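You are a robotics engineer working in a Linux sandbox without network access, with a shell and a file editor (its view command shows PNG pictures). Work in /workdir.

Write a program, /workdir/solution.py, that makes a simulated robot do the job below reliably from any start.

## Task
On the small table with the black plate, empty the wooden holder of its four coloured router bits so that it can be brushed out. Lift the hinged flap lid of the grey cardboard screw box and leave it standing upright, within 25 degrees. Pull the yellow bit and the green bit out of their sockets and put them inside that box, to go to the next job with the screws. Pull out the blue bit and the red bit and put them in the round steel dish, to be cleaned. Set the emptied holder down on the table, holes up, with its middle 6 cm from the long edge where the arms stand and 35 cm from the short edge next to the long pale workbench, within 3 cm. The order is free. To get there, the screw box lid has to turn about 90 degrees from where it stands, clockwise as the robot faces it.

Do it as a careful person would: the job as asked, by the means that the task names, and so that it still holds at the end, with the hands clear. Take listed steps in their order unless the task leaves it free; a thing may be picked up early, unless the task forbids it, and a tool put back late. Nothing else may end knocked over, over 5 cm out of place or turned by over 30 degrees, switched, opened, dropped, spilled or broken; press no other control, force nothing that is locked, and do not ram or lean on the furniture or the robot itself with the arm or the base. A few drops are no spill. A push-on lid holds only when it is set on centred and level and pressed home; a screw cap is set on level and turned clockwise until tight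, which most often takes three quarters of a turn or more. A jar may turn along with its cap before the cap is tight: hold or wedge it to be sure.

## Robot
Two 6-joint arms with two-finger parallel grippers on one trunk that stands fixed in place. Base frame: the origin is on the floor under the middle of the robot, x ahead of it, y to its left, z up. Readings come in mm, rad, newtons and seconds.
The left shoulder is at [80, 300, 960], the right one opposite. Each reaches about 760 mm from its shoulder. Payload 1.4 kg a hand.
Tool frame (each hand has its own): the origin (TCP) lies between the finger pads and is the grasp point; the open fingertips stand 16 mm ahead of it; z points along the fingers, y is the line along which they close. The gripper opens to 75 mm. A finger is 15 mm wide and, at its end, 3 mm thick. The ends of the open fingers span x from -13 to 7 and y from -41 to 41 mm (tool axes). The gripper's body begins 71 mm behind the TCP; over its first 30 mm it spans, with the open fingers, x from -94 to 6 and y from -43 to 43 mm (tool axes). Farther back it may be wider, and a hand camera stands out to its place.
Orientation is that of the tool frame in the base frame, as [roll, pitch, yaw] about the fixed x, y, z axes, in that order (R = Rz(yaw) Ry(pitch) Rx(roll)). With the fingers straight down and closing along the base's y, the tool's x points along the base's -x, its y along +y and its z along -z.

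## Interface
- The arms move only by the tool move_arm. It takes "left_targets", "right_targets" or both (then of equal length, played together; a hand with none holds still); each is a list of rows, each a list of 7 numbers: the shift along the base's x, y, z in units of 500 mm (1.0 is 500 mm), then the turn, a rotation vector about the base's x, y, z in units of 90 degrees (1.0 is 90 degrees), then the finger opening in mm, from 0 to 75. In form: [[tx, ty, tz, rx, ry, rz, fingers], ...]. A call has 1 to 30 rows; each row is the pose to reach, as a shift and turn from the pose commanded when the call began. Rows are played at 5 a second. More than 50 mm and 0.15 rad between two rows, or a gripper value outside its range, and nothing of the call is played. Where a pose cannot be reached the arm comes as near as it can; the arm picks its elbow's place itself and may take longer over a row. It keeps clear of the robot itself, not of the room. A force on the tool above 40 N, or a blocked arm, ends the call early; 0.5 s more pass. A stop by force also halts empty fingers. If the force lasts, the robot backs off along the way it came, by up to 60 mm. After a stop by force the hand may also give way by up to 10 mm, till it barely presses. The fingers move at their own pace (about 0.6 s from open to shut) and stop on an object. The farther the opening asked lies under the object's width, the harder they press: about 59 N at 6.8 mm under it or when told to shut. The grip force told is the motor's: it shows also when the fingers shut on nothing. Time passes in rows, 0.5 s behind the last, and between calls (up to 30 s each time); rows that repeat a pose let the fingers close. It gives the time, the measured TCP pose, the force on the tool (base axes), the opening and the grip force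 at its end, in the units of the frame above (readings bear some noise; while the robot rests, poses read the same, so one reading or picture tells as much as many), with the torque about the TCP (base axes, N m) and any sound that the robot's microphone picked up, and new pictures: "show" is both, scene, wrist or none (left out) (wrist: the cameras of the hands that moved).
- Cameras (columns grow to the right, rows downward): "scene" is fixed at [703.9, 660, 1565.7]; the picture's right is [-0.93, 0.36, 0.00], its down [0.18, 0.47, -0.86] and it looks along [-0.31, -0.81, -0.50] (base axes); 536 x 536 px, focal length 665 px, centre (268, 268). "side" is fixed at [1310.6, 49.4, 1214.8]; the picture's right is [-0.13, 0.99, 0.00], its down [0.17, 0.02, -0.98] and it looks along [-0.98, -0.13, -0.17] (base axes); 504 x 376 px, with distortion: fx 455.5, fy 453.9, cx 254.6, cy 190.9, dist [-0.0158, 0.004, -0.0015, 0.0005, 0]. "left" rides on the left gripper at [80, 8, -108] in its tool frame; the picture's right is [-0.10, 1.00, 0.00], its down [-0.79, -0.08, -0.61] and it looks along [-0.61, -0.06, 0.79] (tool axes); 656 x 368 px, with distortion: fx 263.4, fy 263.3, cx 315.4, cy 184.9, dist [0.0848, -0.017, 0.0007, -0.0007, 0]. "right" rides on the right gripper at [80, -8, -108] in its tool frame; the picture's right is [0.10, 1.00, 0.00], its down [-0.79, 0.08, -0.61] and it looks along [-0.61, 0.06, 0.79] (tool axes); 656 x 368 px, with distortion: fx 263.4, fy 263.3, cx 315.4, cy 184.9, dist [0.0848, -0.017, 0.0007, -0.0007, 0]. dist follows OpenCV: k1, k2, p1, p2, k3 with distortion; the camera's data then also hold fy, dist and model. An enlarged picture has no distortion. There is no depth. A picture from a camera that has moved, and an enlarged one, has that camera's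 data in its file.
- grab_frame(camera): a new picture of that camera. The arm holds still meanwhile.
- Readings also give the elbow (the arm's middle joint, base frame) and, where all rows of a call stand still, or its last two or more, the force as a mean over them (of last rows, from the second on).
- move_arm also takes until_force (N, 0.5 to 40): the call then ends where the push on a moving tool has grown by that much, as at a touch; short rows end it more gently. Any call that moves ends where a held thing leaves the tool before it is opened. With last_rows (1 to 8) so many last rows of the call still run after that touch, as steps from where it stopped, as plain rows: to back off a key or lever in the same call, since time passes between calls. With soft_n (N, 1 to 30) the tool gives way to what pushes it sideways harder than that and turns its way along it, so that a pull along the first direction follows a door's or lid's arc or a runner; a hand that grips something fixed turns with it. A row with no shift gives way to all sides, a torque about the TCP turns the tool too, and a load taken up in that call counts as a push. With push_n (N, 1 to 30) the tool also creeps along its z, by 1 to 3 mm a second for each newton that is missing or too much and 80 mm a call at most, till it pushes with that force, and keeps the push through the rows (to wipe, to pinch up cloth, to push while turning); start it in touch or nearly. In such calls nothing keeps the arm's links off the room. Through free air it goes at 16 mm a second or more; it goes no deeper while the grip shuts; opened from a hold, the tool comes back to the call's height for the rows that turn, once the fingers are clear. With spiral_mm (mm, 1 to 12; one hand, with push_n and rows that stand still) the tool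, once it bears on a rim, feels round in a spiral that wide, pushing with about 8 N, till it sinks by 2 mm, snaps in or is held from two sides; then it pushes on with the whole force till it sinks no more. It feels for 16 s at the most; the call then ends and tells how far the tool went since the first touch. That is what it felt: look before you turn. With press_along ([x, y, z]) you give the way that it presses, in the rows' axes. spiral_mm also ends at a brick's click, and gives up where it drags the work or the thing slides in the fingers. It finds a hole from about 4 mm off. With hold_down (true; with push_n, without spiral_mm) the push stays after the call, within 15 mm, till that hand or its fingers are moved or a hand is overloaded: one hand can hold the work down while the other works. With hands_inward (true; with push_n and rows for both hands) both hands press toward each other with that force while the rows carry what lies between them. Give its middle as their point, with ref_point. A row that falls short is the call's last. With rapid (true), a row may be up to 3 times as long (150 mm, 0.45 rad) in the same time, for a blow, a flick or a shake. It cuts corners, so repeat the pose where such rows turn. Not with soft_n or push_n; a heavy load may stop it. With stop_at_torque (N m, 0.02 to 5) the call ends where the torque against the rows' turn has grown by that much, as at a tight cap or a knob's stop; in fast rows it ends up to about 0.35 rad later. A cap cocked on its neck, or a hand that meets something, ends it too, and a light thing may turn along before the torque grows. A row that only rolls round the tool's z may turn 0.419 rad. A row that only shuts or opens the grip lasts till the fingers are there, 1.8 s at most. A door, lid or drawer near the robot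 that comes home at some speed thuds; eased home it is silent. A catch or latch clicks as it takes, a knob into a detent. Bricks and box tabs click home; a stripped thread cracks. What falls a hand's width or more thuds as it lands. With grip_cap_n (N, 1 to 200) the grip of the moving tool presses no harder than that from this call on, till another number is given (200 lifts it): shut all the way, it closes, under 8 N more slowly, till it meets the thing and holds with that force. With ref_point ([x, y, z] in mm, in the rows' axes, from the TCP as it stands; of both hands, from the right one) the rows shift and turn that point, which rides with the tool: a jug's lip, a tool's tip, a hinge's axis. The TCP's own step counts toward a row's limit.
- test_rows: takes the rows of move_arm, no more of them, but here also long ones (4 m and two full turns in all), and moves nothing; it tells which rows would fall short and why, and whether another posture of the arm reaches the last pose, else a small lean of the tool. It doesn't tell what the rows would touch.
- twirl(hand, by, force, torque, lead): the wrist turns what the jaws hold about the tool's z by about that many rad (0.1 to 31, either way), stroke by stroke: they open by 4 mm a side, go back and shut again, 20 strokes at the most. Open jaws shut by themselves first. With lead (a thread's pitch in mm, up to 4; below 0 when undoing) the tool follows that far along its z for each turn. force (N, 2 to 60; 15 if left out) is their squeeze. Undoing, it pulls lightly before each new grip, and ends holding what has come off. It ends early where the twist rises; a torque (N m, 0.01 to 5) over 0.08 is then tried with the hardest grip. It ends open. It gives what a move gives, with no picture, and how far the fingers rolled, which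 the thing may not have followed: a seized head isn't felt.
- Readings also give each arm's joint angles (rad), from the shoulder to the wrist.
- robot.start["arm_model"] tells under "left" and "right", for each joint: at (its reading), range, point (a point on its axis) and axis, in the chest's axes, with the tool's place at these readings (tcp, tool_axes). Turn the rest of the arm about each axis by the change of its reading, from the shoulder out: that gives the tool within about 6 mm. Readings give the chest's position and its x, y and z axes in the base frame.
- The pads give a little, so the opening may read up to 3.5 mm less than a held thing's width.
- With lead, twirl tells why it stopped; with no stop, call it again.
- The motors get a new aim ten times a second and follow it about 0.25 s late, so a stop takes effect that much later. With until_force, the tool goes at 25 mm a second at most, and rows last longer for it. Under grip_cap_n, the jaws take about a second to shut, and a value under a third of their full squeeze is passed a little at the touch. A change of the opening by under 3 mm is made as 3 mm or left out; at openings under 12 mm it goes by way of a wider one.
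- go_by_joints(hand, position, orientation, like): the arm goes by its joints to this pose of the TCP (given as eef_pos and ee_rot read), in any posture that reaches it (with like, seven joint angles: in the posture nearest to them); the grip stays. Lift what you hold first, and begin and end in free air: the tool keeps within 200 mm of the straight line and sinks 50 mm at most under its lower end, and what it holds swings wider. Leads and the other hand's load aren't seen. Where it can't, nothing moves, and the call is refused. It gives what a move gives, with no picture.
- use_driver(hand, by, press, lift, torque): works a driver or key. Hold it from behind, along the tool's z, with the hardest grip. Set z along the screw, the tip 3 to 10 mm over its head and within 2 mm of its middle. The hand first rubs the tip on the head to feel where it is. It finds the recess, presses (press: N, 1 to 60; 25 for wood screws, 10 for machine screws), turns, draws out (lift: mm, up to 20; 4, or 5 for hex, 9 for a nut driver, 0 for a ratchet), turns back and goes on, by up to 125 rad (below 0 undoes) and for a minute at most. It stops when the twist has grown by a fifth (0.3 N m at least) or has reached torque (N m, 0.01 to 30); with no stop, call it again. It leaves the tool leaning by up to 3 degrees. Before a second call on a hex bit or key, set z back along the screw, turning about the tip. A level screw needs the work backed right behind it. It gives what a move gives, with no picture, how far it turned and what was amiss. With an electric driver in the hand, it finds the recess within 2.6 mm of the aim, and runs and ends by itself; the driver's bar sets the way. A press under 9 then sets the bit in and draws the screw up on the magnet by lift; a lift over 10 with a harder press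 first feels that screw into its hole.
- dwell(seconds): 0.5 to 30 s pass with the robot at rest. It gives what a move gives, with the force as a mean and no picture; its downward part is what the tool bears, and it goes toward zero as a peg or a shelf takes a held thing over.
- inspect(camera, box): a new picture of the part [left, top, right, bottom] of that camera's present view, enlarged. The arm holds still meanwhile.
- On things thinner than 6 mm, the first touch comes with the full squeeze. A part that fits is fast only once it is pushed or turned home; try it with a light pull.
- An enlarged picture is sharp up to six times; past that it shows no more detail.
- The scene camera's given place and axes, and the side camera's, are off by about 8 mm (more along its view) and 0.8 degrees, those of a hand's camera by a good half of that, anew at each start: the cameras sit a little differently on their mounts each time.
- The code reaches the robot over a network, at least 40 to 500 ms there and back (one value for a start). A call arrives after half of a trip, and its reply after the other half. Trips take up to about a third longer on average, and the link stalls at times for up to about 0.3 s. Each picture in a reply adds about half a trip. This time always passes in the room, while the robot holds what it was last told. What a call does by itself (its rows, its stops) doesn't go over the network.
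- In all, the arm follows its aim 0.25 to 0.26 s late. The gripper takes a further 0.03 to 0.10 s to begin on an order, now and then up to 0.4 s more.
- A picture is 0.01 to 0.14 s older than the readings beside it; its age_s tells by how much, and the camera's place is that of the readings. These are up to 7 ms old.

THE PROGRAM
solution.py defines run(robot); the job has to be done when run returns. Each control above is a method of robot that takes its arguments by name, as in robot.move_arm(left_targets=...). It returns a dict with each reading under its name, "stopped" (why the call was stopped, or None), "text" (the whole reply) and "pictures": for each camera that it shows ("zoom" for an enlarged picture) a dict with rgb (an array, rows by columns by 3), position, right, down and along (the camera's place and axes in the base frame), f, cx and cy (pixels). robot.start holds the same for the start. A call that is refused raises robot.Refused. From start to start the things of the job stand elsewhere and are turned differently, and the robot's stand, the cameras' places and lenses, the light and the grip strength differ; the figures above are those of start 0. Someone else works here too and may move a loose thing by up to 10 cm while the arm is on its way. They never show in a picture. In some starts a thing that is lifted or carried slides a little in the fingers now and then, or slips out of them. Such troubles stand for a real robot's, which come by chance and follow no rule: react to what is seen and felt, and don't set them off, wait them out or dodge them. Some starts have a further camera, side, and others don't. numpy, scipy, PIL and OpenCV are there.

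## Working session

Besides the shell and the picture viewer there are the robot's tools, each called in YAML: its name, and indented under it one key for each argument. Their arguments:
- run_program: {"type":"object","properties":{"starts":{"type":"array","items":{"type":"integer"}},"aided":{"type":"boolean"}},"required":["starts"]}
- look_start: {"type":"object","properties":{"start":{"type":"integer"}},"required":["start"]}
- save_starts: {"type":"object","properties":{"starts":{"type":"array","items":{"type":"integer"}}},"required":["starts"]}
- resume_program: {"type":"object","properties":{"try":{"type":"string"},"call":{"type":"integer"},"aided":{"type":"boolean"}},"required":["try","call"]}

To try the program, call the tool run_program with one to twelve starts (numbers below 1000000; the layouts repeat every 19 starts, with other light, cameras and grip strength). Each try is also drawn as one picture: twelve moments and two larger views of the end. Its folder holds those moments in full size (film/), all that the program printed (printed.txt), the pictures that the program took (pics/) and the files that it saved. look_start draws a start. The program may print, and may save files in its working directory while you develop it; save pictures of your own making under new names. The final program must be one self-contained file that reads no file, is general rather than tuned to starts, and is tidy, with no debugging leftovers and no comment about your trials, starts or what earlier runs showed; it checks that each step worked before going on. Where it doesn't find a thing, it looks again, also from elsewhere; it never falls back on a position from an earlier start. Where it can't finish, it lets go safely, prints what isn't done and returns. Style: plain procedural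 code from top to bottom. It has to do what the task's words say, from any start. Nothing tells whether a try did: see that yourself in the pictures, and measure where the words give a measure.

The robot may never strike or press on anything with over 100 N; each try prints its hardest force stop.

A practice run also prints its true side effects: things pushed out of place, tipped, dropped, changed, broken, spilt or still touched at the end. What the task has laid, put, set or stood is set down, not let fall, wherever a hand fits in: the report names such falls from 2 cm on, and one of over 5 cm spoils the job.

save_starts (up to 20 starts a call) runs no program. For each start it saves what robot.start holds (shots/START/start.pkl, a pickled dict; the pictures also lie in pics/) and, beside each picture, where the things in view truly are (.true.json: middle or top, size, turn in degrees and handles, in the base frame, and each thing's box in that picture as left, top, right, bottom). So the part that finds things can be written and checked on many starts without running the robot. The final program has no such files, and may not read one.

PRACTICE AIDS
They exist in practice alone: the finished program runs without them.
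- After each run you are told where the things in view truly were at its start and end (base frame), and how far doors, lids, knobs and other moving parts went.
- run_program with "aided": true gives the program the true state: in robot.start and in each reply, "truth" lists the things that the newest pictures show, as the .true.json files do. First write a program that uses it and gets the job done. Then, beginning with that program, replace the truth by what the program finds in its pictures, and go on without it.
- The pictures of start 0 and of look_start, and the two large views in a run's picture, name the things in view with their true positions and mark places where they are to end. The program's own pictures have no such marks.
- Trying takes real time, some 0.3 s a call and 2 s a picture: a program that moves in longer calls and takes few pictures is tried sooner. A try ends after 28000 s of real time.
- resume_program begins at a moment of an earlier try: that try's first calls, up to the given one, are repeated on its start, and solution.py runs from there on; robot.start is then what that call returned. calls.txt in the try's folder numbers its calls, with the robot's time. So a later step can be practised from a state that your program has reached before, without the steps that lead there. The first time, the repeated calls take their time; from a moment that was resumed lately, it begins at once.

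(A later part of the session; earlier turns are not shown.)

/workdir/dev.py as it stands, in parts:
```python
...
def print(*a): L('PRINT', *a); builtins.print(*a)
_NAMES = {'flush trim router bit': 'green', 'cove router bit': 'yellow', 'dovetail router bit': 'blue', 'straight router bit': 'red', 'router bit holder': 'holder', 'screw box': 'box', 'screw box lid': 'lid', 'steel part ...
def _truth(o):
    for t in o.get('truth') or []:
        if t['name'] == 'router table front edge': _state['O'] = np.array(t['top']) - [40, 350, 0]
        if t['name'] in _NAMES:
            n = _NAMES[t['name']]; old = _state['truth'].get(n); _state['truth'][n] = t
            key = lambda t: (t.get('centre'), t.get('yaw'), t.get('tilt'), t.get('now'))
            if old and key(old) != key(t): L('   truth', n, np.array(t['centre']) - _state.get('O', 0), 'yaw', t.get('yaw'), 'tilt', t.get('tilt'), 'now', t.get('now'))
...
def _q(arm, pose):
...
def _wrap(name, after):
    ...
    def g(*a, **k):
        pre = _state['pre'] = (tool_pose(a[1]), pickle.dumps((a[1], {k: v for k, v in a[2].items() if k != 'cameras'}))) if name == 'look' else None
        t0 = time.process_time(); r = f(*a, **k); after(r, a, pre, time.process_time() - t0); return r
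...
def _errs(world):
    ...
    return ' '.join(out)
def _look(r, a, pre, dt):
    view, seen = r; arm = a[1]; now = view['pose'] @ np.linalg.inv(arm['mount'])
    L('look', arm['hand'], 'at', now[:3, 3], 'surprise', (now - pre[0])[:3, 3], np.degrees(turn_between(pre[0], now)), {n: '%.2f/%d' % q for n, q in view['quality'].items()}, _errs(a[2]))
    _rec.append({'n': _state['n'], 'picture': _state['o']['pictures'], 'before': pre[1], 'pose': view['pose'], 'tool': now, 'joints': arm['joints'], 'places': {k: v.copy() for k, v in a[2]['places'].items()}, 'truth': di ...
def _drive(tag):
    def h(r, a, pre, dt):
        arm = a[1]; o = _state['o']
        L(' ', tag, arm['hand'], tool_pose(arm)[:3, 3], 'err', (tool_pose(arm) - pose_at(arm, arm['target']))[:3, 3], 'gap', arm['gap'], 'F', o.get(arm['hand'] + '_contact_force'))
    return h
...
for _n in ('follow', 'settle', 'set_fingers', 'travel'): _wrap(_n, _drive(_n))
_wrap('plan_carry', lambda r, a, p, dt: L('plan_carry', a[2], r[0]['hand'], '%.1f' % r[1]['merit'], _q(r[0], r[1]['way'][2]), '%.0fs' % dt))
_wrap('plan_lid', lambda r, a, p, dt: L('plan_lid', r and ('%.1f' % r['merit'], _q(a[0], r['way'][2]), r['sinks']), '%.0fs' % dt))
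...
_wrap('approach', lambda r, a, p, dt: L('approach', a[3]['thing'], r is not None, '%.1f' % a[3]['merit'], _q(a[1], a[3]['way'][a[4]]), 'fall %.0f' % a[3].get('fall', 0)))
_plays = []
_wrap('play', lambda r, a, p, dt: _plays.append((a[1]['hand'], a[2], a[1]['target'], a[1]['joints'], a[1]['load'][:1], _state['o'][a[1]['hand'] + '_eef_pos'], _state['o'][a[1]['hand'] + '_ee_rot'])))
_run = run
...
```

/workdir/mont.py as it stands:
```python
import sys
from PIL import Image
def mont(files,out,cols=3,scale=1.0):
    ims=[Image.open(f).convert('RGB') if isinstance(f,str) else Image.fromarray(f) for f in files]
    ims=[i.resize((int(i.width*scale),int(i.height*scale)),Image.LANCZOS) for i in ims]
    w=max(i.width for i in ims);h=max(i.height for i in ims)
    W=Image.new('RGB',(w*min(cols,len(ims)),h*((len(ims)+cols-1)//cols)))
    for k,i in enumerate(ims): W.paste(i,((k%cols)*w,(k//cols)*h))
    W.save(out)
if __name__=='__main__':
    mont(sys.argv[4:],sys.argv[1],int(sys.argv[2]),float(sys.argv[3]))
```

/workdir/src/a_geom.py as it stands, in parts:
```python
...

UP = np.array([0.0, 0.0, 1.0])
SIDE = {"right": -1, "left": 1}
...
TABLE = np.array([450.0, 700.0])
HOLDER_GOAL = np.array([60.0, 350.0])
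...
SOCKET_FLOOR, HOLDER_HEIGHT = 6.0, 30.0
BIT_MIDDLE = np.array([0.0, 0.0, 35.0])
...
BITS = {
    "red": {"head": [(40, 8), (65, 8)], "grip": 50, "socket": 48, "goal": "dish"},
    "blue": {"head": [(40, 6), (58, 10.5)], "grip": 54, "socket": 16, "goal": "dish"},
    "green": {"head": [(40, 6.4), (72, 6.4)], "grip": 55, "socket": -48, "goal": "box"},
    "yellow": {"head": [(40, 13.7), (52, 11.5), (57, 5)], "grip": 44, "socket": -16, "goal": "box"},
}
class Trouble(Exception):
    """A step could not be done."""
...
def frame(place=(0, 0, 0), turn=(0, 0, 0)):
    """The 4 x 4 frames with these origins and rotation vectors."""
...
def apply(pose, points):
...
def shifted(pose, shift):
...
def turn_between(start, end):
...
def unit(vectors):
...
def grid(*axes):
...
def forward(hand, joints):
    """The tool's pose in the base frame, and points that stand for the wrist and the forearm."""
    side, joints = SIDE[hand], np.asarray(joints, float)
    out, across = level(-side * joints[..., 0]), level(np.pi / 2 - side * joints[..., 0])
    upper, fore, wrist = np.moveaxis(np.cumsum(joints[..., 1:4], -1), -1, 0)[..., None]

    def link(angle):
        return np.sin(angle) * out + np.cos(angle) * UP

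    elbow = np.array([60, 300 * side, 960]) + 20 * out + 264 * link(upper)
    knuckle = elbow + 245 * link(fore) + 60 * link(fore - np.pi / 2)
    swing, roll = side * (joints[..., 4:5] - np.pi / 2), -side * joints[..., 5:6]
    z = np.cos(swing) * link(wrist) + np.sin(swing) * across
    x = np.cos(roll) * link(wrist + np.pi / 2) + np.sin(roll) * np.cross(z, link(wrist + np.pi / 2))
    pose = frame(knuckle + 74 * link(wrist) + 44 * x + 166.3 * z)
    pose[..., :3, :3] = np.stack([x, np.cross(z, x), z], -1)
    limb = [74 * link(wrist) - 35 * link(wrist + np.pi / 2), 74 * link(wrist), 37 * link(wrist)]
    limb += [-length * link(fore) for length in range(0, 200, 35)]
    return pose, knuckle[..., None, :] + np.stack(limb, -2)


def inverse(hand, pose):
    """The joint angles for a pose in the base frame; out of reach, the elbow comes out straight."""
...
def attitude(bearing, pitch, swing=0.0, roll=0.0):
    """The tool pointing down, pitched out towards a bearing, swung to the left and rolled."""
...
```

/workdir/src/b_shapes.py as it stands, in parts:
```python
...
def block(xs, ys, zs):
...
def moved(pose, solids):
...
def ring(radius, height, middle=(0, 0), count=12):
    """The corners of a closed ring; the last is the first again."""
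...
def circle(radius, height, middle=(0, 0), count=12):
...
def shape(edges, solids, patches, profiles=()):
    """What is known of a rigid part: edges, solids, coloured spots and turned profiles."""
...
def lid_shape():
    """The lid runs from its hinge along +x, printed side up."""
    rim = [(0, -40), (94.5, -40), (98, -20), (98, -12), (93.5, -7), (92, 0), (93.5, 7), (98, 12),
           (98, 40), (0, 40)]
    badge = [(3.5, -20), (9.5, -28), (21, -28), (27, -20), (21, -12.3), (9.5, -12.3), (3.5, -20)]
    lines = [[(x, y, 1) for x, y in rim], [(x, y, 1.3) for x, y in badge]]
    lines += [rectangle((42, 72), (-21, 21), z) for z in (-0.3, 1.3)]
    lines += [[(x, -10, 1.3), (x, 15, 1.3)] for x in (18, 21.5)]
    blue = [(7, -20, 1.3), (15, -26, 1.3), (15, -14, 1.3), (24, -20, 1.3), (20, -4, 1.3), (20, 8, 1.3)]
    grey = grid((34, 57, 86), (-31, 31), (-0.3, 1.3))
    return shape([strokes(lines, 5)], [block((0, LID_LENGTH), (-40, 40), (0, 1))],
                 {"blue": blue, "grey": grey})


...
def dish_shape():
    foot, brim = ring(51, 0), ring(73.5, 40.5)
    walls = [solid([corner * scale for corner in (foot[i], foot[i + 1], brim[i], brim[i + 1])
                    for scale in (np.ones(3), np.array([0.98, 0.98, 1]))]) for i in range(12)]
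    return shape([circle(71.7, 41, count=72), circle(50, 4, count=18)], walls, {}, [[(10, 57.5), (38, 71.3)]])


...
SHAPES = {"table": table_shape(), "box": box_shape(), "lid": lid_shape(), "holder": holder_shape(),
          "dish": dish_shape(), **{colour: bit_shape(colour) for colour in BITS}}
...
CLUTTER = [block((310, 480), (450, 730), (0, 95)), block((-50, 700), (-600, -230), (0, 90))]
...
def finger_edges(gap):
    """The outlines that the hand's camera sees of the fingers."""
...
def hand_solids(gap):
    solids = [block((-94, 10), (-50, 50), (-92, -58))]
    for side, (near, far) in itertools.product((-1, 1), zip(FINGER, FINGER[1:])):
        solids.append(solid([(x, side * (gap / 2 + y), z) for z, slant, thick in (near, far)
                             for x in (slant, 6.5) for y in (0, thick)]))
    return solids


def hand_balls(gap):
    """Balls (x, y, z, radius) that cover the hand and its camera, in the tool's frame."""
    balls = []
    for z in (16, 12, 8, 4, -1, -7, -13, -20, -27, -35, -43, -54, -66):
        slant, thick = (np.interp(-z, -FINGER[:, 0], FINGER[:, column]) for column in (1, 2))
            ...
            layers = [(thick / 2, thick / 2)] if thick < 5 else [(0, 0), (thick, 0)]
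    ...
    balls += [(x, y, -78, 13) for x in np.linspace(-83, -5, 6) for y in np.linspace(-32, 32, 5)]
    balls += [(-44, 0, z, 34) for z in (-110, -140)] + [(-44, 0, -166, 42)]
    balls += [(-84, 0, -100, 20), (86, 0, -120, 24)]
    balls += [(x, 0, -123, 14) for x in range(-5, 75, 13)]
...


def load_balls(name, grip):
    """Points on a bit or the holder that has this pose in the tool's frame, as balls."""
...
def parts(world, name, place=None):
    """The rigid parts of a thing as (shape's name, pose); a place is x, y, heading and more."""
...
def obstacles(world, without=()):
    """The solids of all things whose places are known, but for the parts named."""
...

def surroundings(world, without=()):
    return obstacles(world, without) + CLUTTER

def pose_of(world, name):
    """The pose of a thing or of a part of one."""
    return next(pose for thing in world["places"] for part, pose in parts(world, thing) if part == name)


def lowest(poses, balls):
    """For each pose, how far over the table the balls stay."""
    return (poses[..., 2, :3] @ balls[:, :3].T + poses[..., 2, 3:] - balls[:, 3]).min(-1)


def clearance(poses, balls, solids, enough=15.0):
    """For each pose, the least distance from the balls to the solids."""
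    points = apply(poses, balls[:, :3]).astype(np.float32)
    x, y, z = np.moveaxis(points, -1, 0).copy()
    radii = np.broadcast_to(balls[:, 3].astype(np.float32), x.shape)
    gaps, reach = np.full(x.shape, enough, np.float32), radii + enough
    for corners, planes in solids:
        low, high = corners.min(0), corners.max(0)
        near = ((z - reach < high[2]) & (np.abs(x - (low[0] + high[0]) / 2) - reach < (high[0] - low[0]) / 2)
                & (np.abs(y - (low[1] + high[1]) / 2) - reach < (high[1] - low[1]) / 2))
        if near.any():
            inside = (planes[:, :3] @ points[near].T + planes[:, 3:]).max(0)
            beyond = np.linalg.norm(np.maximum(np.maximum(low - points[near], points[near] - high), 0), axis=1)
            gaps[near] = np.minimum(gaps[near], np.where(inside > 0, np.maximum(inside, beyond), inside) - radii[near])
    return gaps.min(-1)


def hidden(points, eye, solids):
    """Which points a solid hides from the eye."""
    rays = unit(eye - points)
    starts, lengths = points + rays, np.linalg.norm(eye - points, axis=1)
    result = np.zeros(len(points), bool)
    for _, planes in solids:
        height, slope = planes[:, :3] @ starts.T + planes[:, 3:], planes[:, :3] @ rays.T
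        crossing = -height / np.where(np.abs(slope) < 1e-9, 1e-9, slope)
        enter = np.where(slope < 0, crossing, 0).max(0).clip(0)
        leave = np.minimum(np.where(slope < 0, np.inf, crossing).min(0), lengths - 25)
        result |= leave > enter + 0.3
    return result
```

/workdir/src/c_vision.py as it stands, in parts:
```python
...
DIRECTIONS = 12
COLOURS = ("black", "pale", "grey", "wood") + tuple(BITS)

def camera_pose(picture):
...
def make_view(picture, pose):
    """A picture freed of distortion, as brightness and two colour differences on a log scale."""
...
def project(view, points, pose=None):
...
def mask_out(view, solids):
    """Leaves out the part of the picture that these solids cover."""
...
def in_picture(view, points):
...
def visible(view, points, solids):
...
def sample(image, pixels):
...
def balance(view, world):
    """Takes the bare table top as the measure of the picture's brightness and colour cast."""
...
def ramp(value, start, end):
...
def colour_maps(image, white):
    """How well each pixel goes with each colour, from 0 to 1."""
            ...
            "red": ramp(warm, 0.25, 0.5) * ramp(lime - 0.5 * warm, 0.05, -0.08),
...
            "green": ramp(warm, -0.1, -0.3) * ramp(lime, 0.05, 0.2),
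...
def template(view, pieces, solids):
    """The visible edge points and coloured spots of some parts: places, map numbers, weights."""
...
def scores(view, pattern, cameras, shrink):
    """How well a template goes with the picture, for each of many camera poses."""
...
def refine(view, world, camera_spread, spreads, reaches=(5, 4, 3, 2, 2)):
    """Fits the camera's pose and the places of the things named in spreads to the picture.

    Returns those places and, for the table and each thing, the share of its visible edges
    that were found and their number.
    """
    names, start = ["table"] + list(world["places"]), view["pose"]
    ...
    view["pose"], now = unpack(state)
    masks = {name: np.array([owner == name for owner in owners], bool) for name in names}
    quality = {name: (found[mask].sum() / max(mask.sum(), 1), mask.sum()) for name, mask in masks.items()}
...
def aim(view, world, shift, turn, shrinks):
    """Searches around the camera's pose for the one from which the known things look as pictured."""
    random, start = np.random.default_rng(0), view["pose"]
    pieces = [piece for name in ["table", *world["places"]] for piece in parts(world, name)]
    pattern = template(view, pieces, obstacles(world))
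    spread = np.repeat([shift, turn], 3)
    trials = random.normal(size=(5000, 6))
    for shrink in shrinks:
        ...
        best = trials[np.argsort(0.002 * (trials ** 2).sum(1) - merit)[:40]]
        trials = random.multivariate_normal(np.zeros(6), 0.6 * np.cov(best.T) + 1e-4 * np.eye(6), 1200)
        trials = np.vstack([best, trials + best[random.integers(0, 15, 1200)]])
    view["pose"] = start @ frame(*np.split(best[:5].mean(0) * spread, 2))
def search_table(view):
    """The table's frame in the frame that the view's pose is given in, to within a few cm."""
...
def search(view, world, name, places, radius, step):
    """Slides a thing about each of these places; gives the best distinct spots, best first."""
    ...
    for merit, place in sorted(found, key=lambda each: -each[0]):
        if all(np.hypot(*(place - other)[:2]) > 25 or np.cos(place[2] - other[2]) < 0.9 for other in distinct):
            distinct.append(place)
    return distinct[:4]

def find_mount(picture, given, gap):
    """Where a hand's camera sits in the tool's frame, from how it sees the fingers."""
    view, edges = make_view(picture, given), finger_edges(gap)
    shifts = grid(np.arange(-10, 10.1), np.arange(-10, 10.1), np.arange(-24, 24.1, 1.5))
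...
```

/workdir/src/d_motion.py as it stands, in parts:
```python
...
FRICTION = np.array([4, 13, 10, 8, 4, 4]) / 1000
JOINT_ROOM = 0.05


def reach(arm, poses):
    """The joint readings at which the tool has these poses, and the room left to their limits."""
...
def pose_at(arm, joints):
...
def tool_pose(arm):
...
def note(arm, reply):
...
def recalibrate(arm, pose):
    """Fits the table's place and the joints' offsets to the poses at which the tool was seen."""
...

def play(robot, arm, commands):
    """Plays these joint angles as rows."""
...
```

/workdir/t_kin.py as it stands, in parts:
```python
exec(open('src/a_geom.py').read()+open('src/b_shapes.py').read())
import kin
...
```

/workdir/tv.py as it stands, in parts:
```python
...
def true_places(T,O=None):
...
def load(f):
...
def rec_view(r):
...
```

View /workdir/pics/a.png

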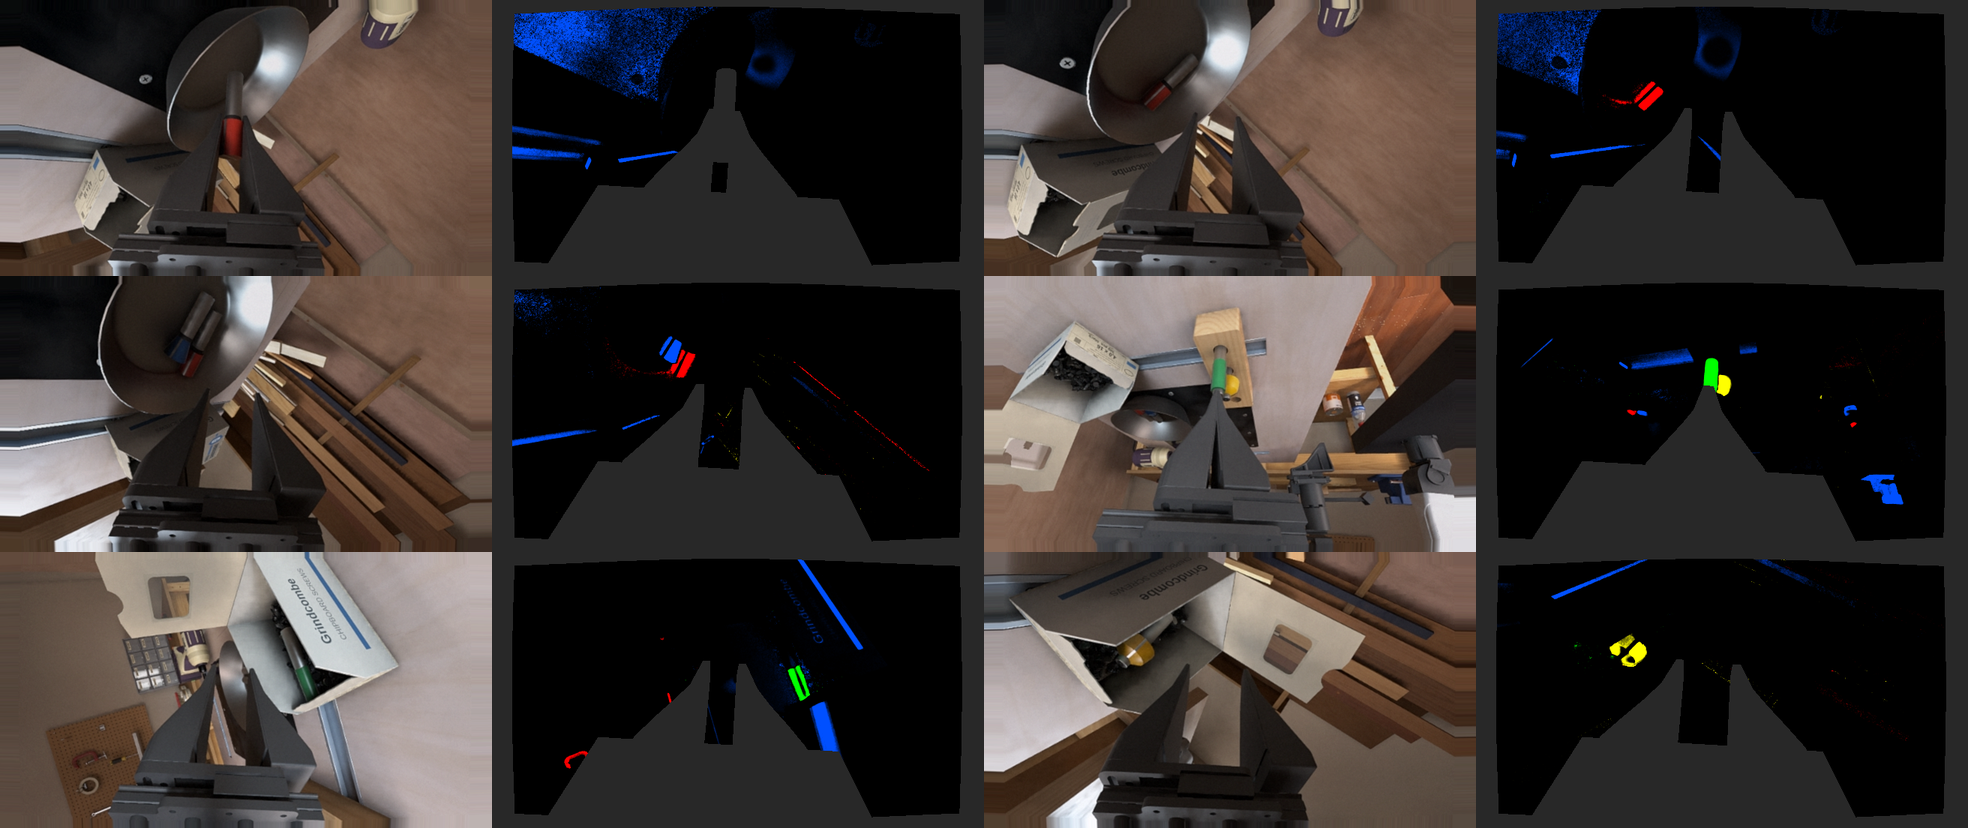

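View /workdir/pics/b.png

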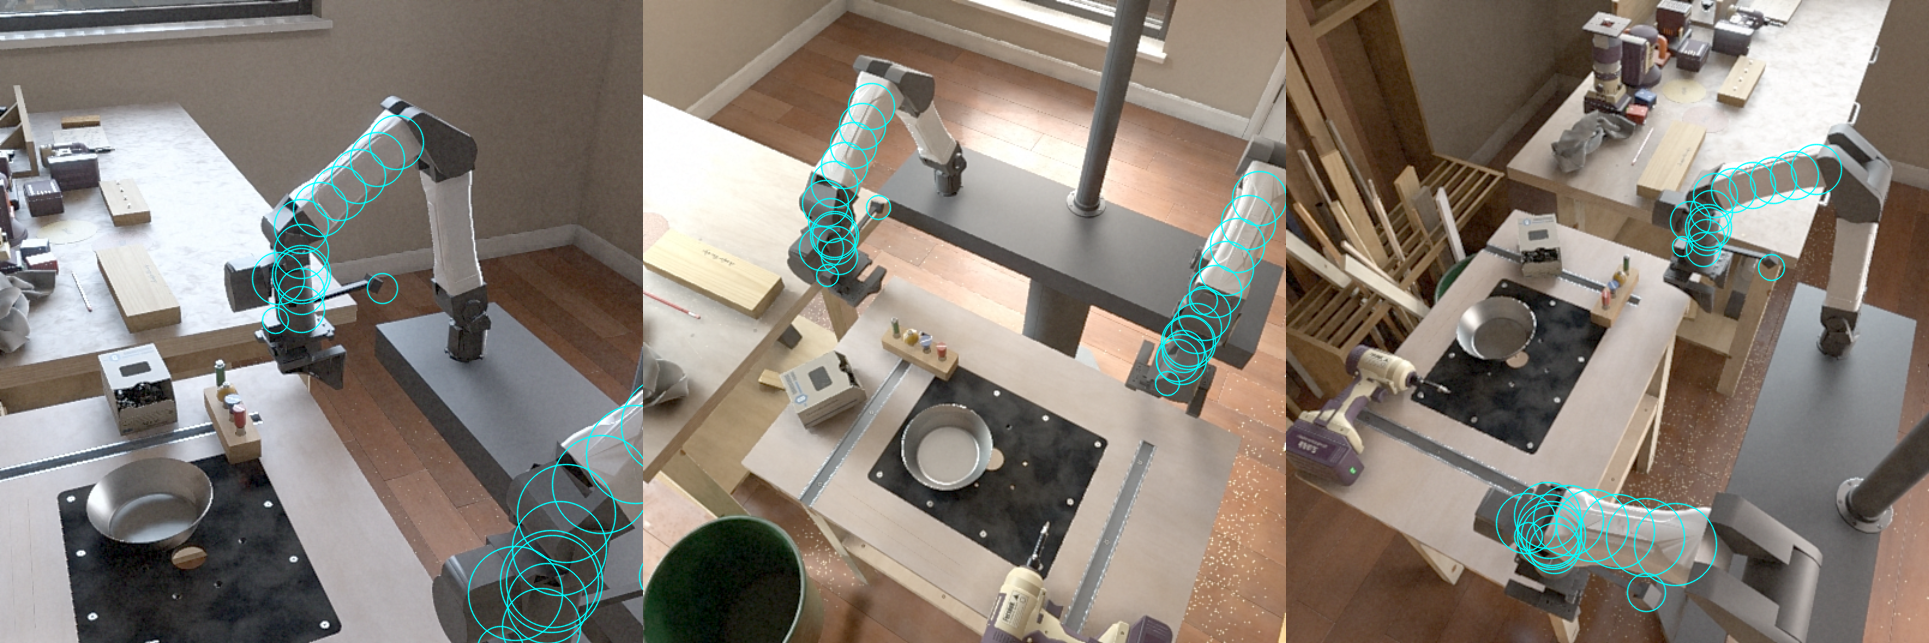

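```bash
cd /workdir; cat > t11.py <<'EOF'
exec(open('tv.py').read())
D={}
for f in ('runs/006_start4','runs/007_start0','runs/007_start8'):
    for r in pickle.load(open(f+'/rec.pkl','rb')):
        v,w,arm=rec_view(r);sol=obstacles(w)
        if 'holder' not in w['places']: continue
        L=[(part,apply(pose,SHAPES[part]['patches'][part])) for part,pose in parts(w,'holder')[1:]]+[('track',grid(np.arange(90,440,10),[123,130,136],[-2])),('plate',grid(np.arange(120,360,20),np.arange(200,500,20),[0])),('dishwall',ring(62,22,w['places']['dish'][:2],40))]
        for n,p in L:
            p=p[visible(v,p,sol)]
            if len(p): D.setdefault((n,f[-6:]),[]).append(sample(cv2.GaussianBlur(v['image'],(0,0),1),project(v,p)[None])[0]-v['white'])
for k in sorted(D):
    x=np.concatenate(D[k]);print(k,len(x),*np.percentile(x,[2,25,50,75,98],axis=0).T,np.percentile(-x[:,1]-x[:,2],[25,50,75,98]))
EOF
python t11.py
```

```text
('blue', 'start0') 20 [-0.71 -0.39 -0.3  -0.2  -0.03] [-0.43 -0.29 -0.13 -0.07  0.07] [-0.44 -0.38 -0.19 -0.16  0.06] [0.22 0.31 0.66 0.87]
('blue', 'start4') 12 [-0.9  -0.47 -0.39 -0.22  0.17] [-0.46 -0.26 -0.14 -0.03  0.04] [-0.47 -0.34 -0.21 -0.05  0.05] [0.09 0.35 0.6  0.94]
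('blue', 'start8') 32 [-1.38 -0.74 -0.33 -0.23  0.11] [-0.43 -0.19 -0.05  0.07  0.44] [-0.45 -0.3  -0.11  0.02  0.16] [-0.09  0.15  0.47  0.88]
('dishwall', 'start0') 135 [-1.49 -1.14 -0.82 -0.46  0.37] [-0.14 -0.1  -0.06 -0.03  0.03] [-0.09 -0.05 -0.02  0.    0.04] [0.03 0.08 0.15 0.23]
('dishwall', 'start4') 131 [-1.5  -1.13 -0.92 -0.37  0.34] [-0.15 -0.1  -0.04 -0.    0.15] [-0.09 -0.04 -0.01  0.02  0.13] [-0.03  0.06  0.15  0.24]
('dishwall', 'start8') 121 [-1.76 -1.15 -1.02 -0.69  0.41] [-0.19 -0.13 -0.1  -0.03  0.11] [-0.12 -0.07 -0.05 -0.    0.14] [0.04 0.15 0.2  0.3 ]
('green', 'start0') 42 [-1.07 -0.33 -0.18 -0.02  0.19] [-0.82 -0.56 -0.23 -0.11  0.03] [-0.14  0.09  0.22  0.36  0.52] [-0.1   0.09  0.35  0.47]
('green', 'start4') 23 [-0.48 -0.43 -0.35 -0.19  0.11] [-0.86 -0.83 -0.78 -0.15  0.1 ] [-0.02  0.22  0.37  0.39  0.97] [0.11 0.4  0.44 0.48]
('green', 'start8') 36 [-1.54 -0.47 -0.27 -0.08  0.06] [-0.84 -0.45 -0.14 -0.1   0.11] [-0.08 -0.02  0.16  0.34  0.51] [0.01 0.2  0.25 0.5 ]
('plate', 'start0') 978 [-2.04 -1.6  -1.37 -1.08 -0.32] [-0.21 -0.11 -0.06  0.    0.11] [-0.21 -0.09 -0.03  0.03  0.14] [-0.03  0.09  0.2   0.39]
('plate', 'start4') 617 [-2.15 -1.5  -1.3  -1.13 -0.73] [-0.16 -0.07 -0.02  0.03  0.18] [-0.19 -0.05  0.    0.05  0.18] [-0.08  0.02  0.12  0.29]
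('plate', 'start8') 724 [-2.14 -1.53 -1.3  -0.97 -0.06] [-0.17 -0.1  -0.07 -0.01  0.16] [-0.32 -0.07 -0.03  0.01  0.22] [0.01 0.1  0.16 0.3 ]
('red', 'start0') 24 [-1.17 -0.63 -0.5  -0.4  -0.23] [0.11 0.44 0.57 0.82 0.92] [-0.15  0.03  0.1   0.14  0.17] [-0.94 -0.66 -0.5   0.01]
('red', 'start4') 10 [-0.95 -0.66 -0.16  0.2   0.32] [0.01 0.12 0.61 0.72 0.73] [-0.04 -0.01  0.03  0.07  0.09] [-0.78 -0.66 -0.11  0.02]
('red', 'start8') 21 [-1.67 -1.23 -0.44 -0.18 -0.08] [0.06 0.2  0.31 0.6  0.75] [-0.02  0.02  0.05  0.07  0.15] [-0.68 -0.35 -0.19 -0.09]
('track', 'start0') 405 [-1.16 -0.9  -0.73 -0.6   0.17] [-0.18 -0.04 -0.01  0.02  0.09] [-0.14 -0.02  0.03  0.05  0.14] [-0.06 -0.02  0.06  0.33]
('track', 'start4') 239 [-1.43 -0.88 -0.53 -0.15  0.16] [-0.25 -0.21 -0.15 -0.09  0.04] [-0.21 -0.16 -0.11 -0.04  0.06] [0.13 0.26 0.38 0.45]
('track', 'start8') 513 [-1.37 -0.84 -0.58 -0.14  0.27] [-0.23 -0.16 -0.1  -0.04  0.04] [-0.17 -0.12 -0.07 -0.01  0.11] [0.05 0.17 0.28 0.4 ]
('yellow', 'start0') 74 [-0.91 -0.49 -0.17  0.04  0.3 ] [-0.09  0.04  0.11  0.17  0.3 ] [0.05 0.37 0.63 0.9  1.44] [-1.1  -0.69 -0.49 -0.05]
('yellow', 'start4') 35 [-0.69 -0.28 -0.14  0.02  0.32] [-0.15  0.05  0.11  0.15  0.22] [0.01 0.39 0.65 1.04 1.42] [-1.13 -0.76 -0.52  0.07]
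('yellow', 'start8') 43 [-1.33 -0.68 -0.5  -0.18  0.27] [-0.68 -0.01  0.1   0.18  0.27] [-0.06  0.24  0.41  0.97  1.54] [-1.07 -0.56 -0.03  0.41]
```

```bash
cd /workdir; python - <<'EOF'
s=open('src/a_geom.py').read()
s=s.replace('''    limb = [74 * link(wrist) - 35 * link(wrist + np.pi / 2), 74 * link(wrist), 37 * link(wrist)]
    limb += [-length * link(fore) for length in range(0, 200, 35)]''','''    limb = [74 * link(wrist) - length * link(wrist + np.pi / 2) for length in (55, 28, 0)]
    limb += [37 * link(wrist)] + [-length * link(fore) for length in range(0, 200, 35)]''')
s=s.replace('''UP = np.array([0.0, 0.0, 1.0])''','''RANDOM = np.random.default_rng(0)
UP = np.array([0.0, 0.0, 1.0])''')
s=s.replace('''LID_LENGTH, BOX_HEIGHT, SCREW_LEVEL = 98.0, 64.0, 15.0''','''LID_LENGTH, BOX_HEIGHT, SCREW_LEVEL = 98.0, 64.0, 15.0
DISH_FLOOR, DISH_HEIGHT = 4.0, 41.0''')
open('src/a_geom.py','w').write(s)

s=open('src/b_shapes.py').read()
s=s.replace('''{"blue": blue, "grey": grey})''','''{"ink": ink, "grey": grey})''').replace("    blue = [(7, -20","    ink = [(7, -20")
s=s.replace('''    return shape([circle(71.7, 41, count=72), circle(50, 4, count=18)], walls, {}, [[(10, 57.5), (38, 71.3)]])''','''    edges = [circle(71.7, DISH_HEIGHT, count=72), circle(50, DISH_FLOOR, count=18)]
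    return shape(edges, walls, {}, [[(10, 57.5), (38, 71.3)]])''')
s=s.replace('''    balls += [(-44, 0, z, 34) for z in (-110, -140)] + [(-44, 0, -166, 42)]
    balls += [(-84, 0, -100, 20), (86, 0, -120, 24)]''','''    balls += [(-44, 0, -110, 34), (-44, 0, -140, 34), (-84, 0, -100, 20), (86, 0, -120, 24)]''')
s=s.replace("solids = [block((-94, 10), (-50, 50), (-92, -58))]","solids = [block((-94, 8), (-46, 46), (-92, -61))]")
a=s.index('def surroundings');b=s.index('def hidden')
s=s[:a]+'''def pose_of(world, name):
    """The pose of a thing or of a part of one."""
    return dict(piece for thing in ["table", *world["places"]] for piece in parts(world, thing))[name]


def without(world, names):
    return {**world, "places": {name: place for name, place in world["places"].items() if name not in names}}


def over(world, name, points):
    """Which points lie over the dish's floor, the box's floor or the holder."""
    x, y, _ = np.abs(apply(np.linalg.inv(pose_of(world, name)), points)).T
    if name == "dish":
        return np.hypot(x, y) < 64
    return (x < 56) & (y < 39) if name == "box" else (x < 22) & (y < 70)


def ground(world, points):
    """The height at which something would lie at these points."""
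    heights = np.zeros(len(points))
    for name, place in world["places"].items():
        if name == "box":
            heights[over(world, name, points)] = SCREW_LEVEL if place[3] > 0.6 else BOX_HEIGHT + 1
        elif name not in BITS:
            heights[over(world, name, points)] = DISH_FLOOR if name == "dish" else HOLDER_HEIGHT
    return heights


def lowest(poses, balls):
    """For each pose, how far over the table the balls stay."""
    return (poses[..., 2, :3] @ balls[:, :3].T + poses[..., 2, 3:] - balls[:, 3]).min(-1)


def distances(points, radii, solids, enough):
    """The distance from each ball to the nearest solid, up to what is enough."""
    axes = np.moveaxis(points, -1, 0).astype(np.float32, order="C")
    radii = np.broadcast_to(radii.astype(np.float32), axes.shape[1:])
    gaps, reaches = np.full(radii.shape, enough, np.float32), radii + np.float32(enough)
    for corners, planes in solids:
        low, high = np.float32([corners.min(0), corners.max(0)])
        near = axes[2] - reaches < high[2]
        for axis in (0, 1):
            near &= (axes[axis] + reaches > low[axis]) & (axes[axis] - reaches < high[axis])
        if near.any():
            close = points[near]
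            beyond = (planes[:, :3] @ close.T + planes[:, 3:]).max(0)
            outside = np.linalg.norm(close - close.clip(low, high), axis=1)
            beyond = np.where(beyond > 0, np.maximum(beyond, outside), beyond)
            gaps[near] = np.minimum(gaps[near], beyond - radii[near])
    return gaps


'''+s[b:]
open('src/b_shapes.py','w').write(s)

s=open('src/c_vision.py').read()
s=s.replace('COLOURS = ("black", "pale", "grey", "wood") + tuple(BITS)','COLOURS = ("black", "pale", "grey", "wood", "ink", *BITS)')
s=s.replace('''            "blue": ramp(-warm - lime, 0.2, 0.42) * ramp(lime, -0.04, -0.15),''','''            "ink": ramp(-warm - lime, 0.2, 0.42) * ramp(lime, -0.04, -0.15),
            "blue": ramp(-warm - lime, 0.36, 0.56) * ramp(lime, -0.12, -0.24),''')
s=s.replace('''    Returns those places and, for the table and each thing, the share of its visible edges
    that were found and their number.
''','''    Returns those places and, for the table and each thing of which enough is in view, how well
    it matches (from 0 to 1) and on how many edge points.
''')
a=s.index('    masks = {name: np.array([owner');b=s.index('def aim')
s=s[:a]+'''    matches = {}
    for name in names:
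        own = found[np.array([owner == name for owner in owners], bool)]
        if len(own) >= 25:
            pattern = template(view, parts(now, name), obstacles(now))
            shrink = 1 if view["f"] < 1.2 * np.linalg.norm(pattern[0].mean(0) - view["pose"][:3, 3]) else 2
            matches[name] = (own.mean() + scores(view, pattern, view["pose"][None], shrink)[0]) / 2, len(own)
    return {name: now["places"][name] for name in spreads}, matches


'''+s[b:]
s=s.replace('''    random, start = np.random.default_rng(0), view["pose"]
''','''    start = view["pose"]
''').replace("random.normal","RANDOM.normal").replace("random.multivariate","RANDOM.multivariate").replace("random.integers","RANDOM.integers")
s=s.replace('''        if all(np.hypot(*(place - other)[:2]) > 25 or np.cos(place[2] - other[2]) < 0.9 for other in distinct):
''','''        if all(np.hypot(*(place - other)[:2]) > 25 or np.cos(place - other)[2:].min() < 0.95 for other in distinct):
''')
open('src/c_vision.py','w').write(s)

s=open('src/d_motion.py').read()
a=s.index('def play(')
s=s[:a]+'''def surroundings(arm, world, but=()):
    return obstacles(world, but) + CLUTTER + arm["neighbour"]


def clearance(arm, poses, balls, solids, enough, slack=0):
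    """For each pose, how far the balls and the forearm keep from the solids and the table.

    The table counts as lower by the slack.
    """
    limb = forward(arm["hand"], inverse(arm["hand"], arm["base"] @ poses))[1]
    points = np.concatenate([apply(poses, balls[:, :3]), apply(np.linalg.inv(arm["base"]), limb)], -2)
    radii = np.append(balls[:, 3], np.full(limb.shape[-2], LIMB_RADIUS))
    return np.minimum(distances(points, radii, solids, enough), points[..., 2] - radii + slack).min(-1)


def subdivide(arm, corners, step):
    """Joint angles along a way, so that the tool goes at most this many mm from one to the next."""
    path = []
    for start, end in zip(corners, corners[1:]):
        poses = forward(arm["hand"], np.linspace(start, end, 11))[0]
        lengths = np.maximum(np.linalg.norm(np.diff(poses[:, :3, 3], axis=0), axis=1),
                             np.linalg.norm(turn_between(poses[:-1], poses[1:]), axis=1) * 320)
        path.extend(np.linspace(start, end, int(10 * lengths.max() / step) + 2)[1:])
    return np.array(path)


def play(robot, arm, commands):
    """Plays these joint angles as rows, and sees that the arm gets there with what it holds."""
    hand, commands = arm["hand"], subdivide(arm, [arm["command"], *commands], 45)
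    for part in np.array_split(commands, (len(commands) + 21) // 22):
        start, poses = forward(hand, arm["command"])[0], forward(hand, part)[0]
        rows = np.column_stack([(poses - start)[:, :3, 3] / 500, turn_between(start, poses) / (np.pi / 2),
                                np.full(len(part), arm["opening"])])
        reply = robot.move_arm(**{hand + "_targets": rows.tolist()})
        note(arm, reply)
        arm["command"] = part[-1]
        slipped = arm["load"] and arm["gap"] < 6
        if reply["stopped"] or np.abs(arm["joints"] - part[-1]).max() > 0.1:
            arm["command"] = arm["target"] = arm["joints"]
            raise Trouble(f"the {hand} arm stopped short: {reply['stopped']}")
        if slipped:
            arm["target"] = arm["command"]
            raise Trouble(f"the {hand} hand has lost its hold")


def drive(robot, arm, corners, step):
    """Moves through these joint angles, leading each joint by as much as it will lag."""
    path = subdivide(arm, [arm["target"], *corners], step)
    lead, commands = arm["command"] - arm["target"], []
    sag = lead - lead.clip(-FRICTION, FRICTION) if arm["load"] else 0
    for joints, change in zip(path, np.diff(path, axis=0, prepend=[arm["target"]])):
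        lead = np.clip(lead + 6 * change, sag - FRICTION, sag + FRICTION)
        commands.append(joints + lead)
    arm["target"] = path[-1]
    play(robot, arm, commands)


def settle(robot, arm, tolerance):
    """Nudges the joints that have come to rest beside their target."""
    for nudges in range(4):
        miss = np.linalg.norm((pose_at(arm, arm["target"]) - tool_pose(arm))[:3, 3])
        if miss < tolerance or nudges == 3:
            break
        error = arm["target"] - arm["joints"]
        sense = np.sign(error)
        lead = sense * np.clip(sense * (arm["command"] - arm["joints"]), FRICTION, 2.5 * FRICTION)
        play(robot, arm, [np.where(np.abs(error) > 0.0018, arm["target"] + lead, arm["command"])])
    if miss > 10:
        raise Trouble(f"the {arm['hand']} arm is held {miss:.0f} mm off its way")


def follow(robot, arm, poses, step=10):
    joints, room = reach(arm, np.asarray(poses))
    if room.min() < 0:
        raise Trouble("the way has got out of reach")
    drive(robot, arm, joints, step)


def set_fingers(robot, arm, opening):
    if opening != arm["opening"]:
        arm["opening"] = opening
        play(robot, arm, [arm["command"]] * 3)


def balls_of(arm):
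    """The hand as it is now, with what it holds."""
    balls = hand_balls(max(arm["gap"], arm["opening"]))
    return np.vstack([balls, load_balls(*arm["load"])]) if arm["load"] else balls


def travel(robot, arm, world, goal):
    """Goes to these joint angles through free air, in as low an arch as clears all things."""
    balls, solids = balls_of(arm), surroundings(arm, world, arm["load"][:1])

    def raised(joints, lift):
        straight, room = reach(arm, shifted(pose_at(arm, joints), lift * UP))
        return straight if room > 0.02 else joints - np.array([0, lift / 500, 0, 0, 0, 0])

    start, best = arm["target"], (-np.inf, [])
    for first, second in sorted(grid(*[(0, 30, 60, 100, 150)] * 2), key=sum):
        corners = [raised(start, first)] * bool(first) + [raised(goal, second)] * bool(second) + [goal]
        poses = pose_at(arm, np.vstack([start, subdivide(arm, [start, *corners], 12)]))
        gaps, places = clearance(arm, poses, balls, solids, 25), poses[:, :3, 3]
        wanted = [gaps[end] - 2 + 0.2 * np.linalg.norm(places - places[end], axis=1) for end in (0, -1)]
        spare = (gaps - np.minimum(np.minimum(*wanted), 20)).min()
        best = max(best, (spare, corners), key=lambda each: each[0])
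        if spare >= 0:
            break
    drive(robot, arm, best[1], 32)
'''
s=s.replace("JOINT_ROOM = 0.05","JOINT_ROOM = 0.05\nLIMB_RADIUS = 39")
open('src/d_motion.py','w').write(s)
EOF
cat > src/e_plan.py <<'EOF'


# ---------------------------------------------------------------- planning

# The point of the pads that takes a thing, and the end of the shut fingers, in the tool's frame.
PAD = np.array([-3.0, 0.0, 3.0])
TIP = np.array([1.0, 0.0, 16.0])


def attitudes(arm, point, pitches, swings, rolls):
    """The tool's attitudes near a point, from lists of angles in degrees."""
    pitch, swing, roll = np.radians(grid(pitches, swings, rolls)).T
    x, y, _ = point - apply(np.linalg.inv(arm["base"]), [60, 300 * SIDE[arm["hand"]], 960])
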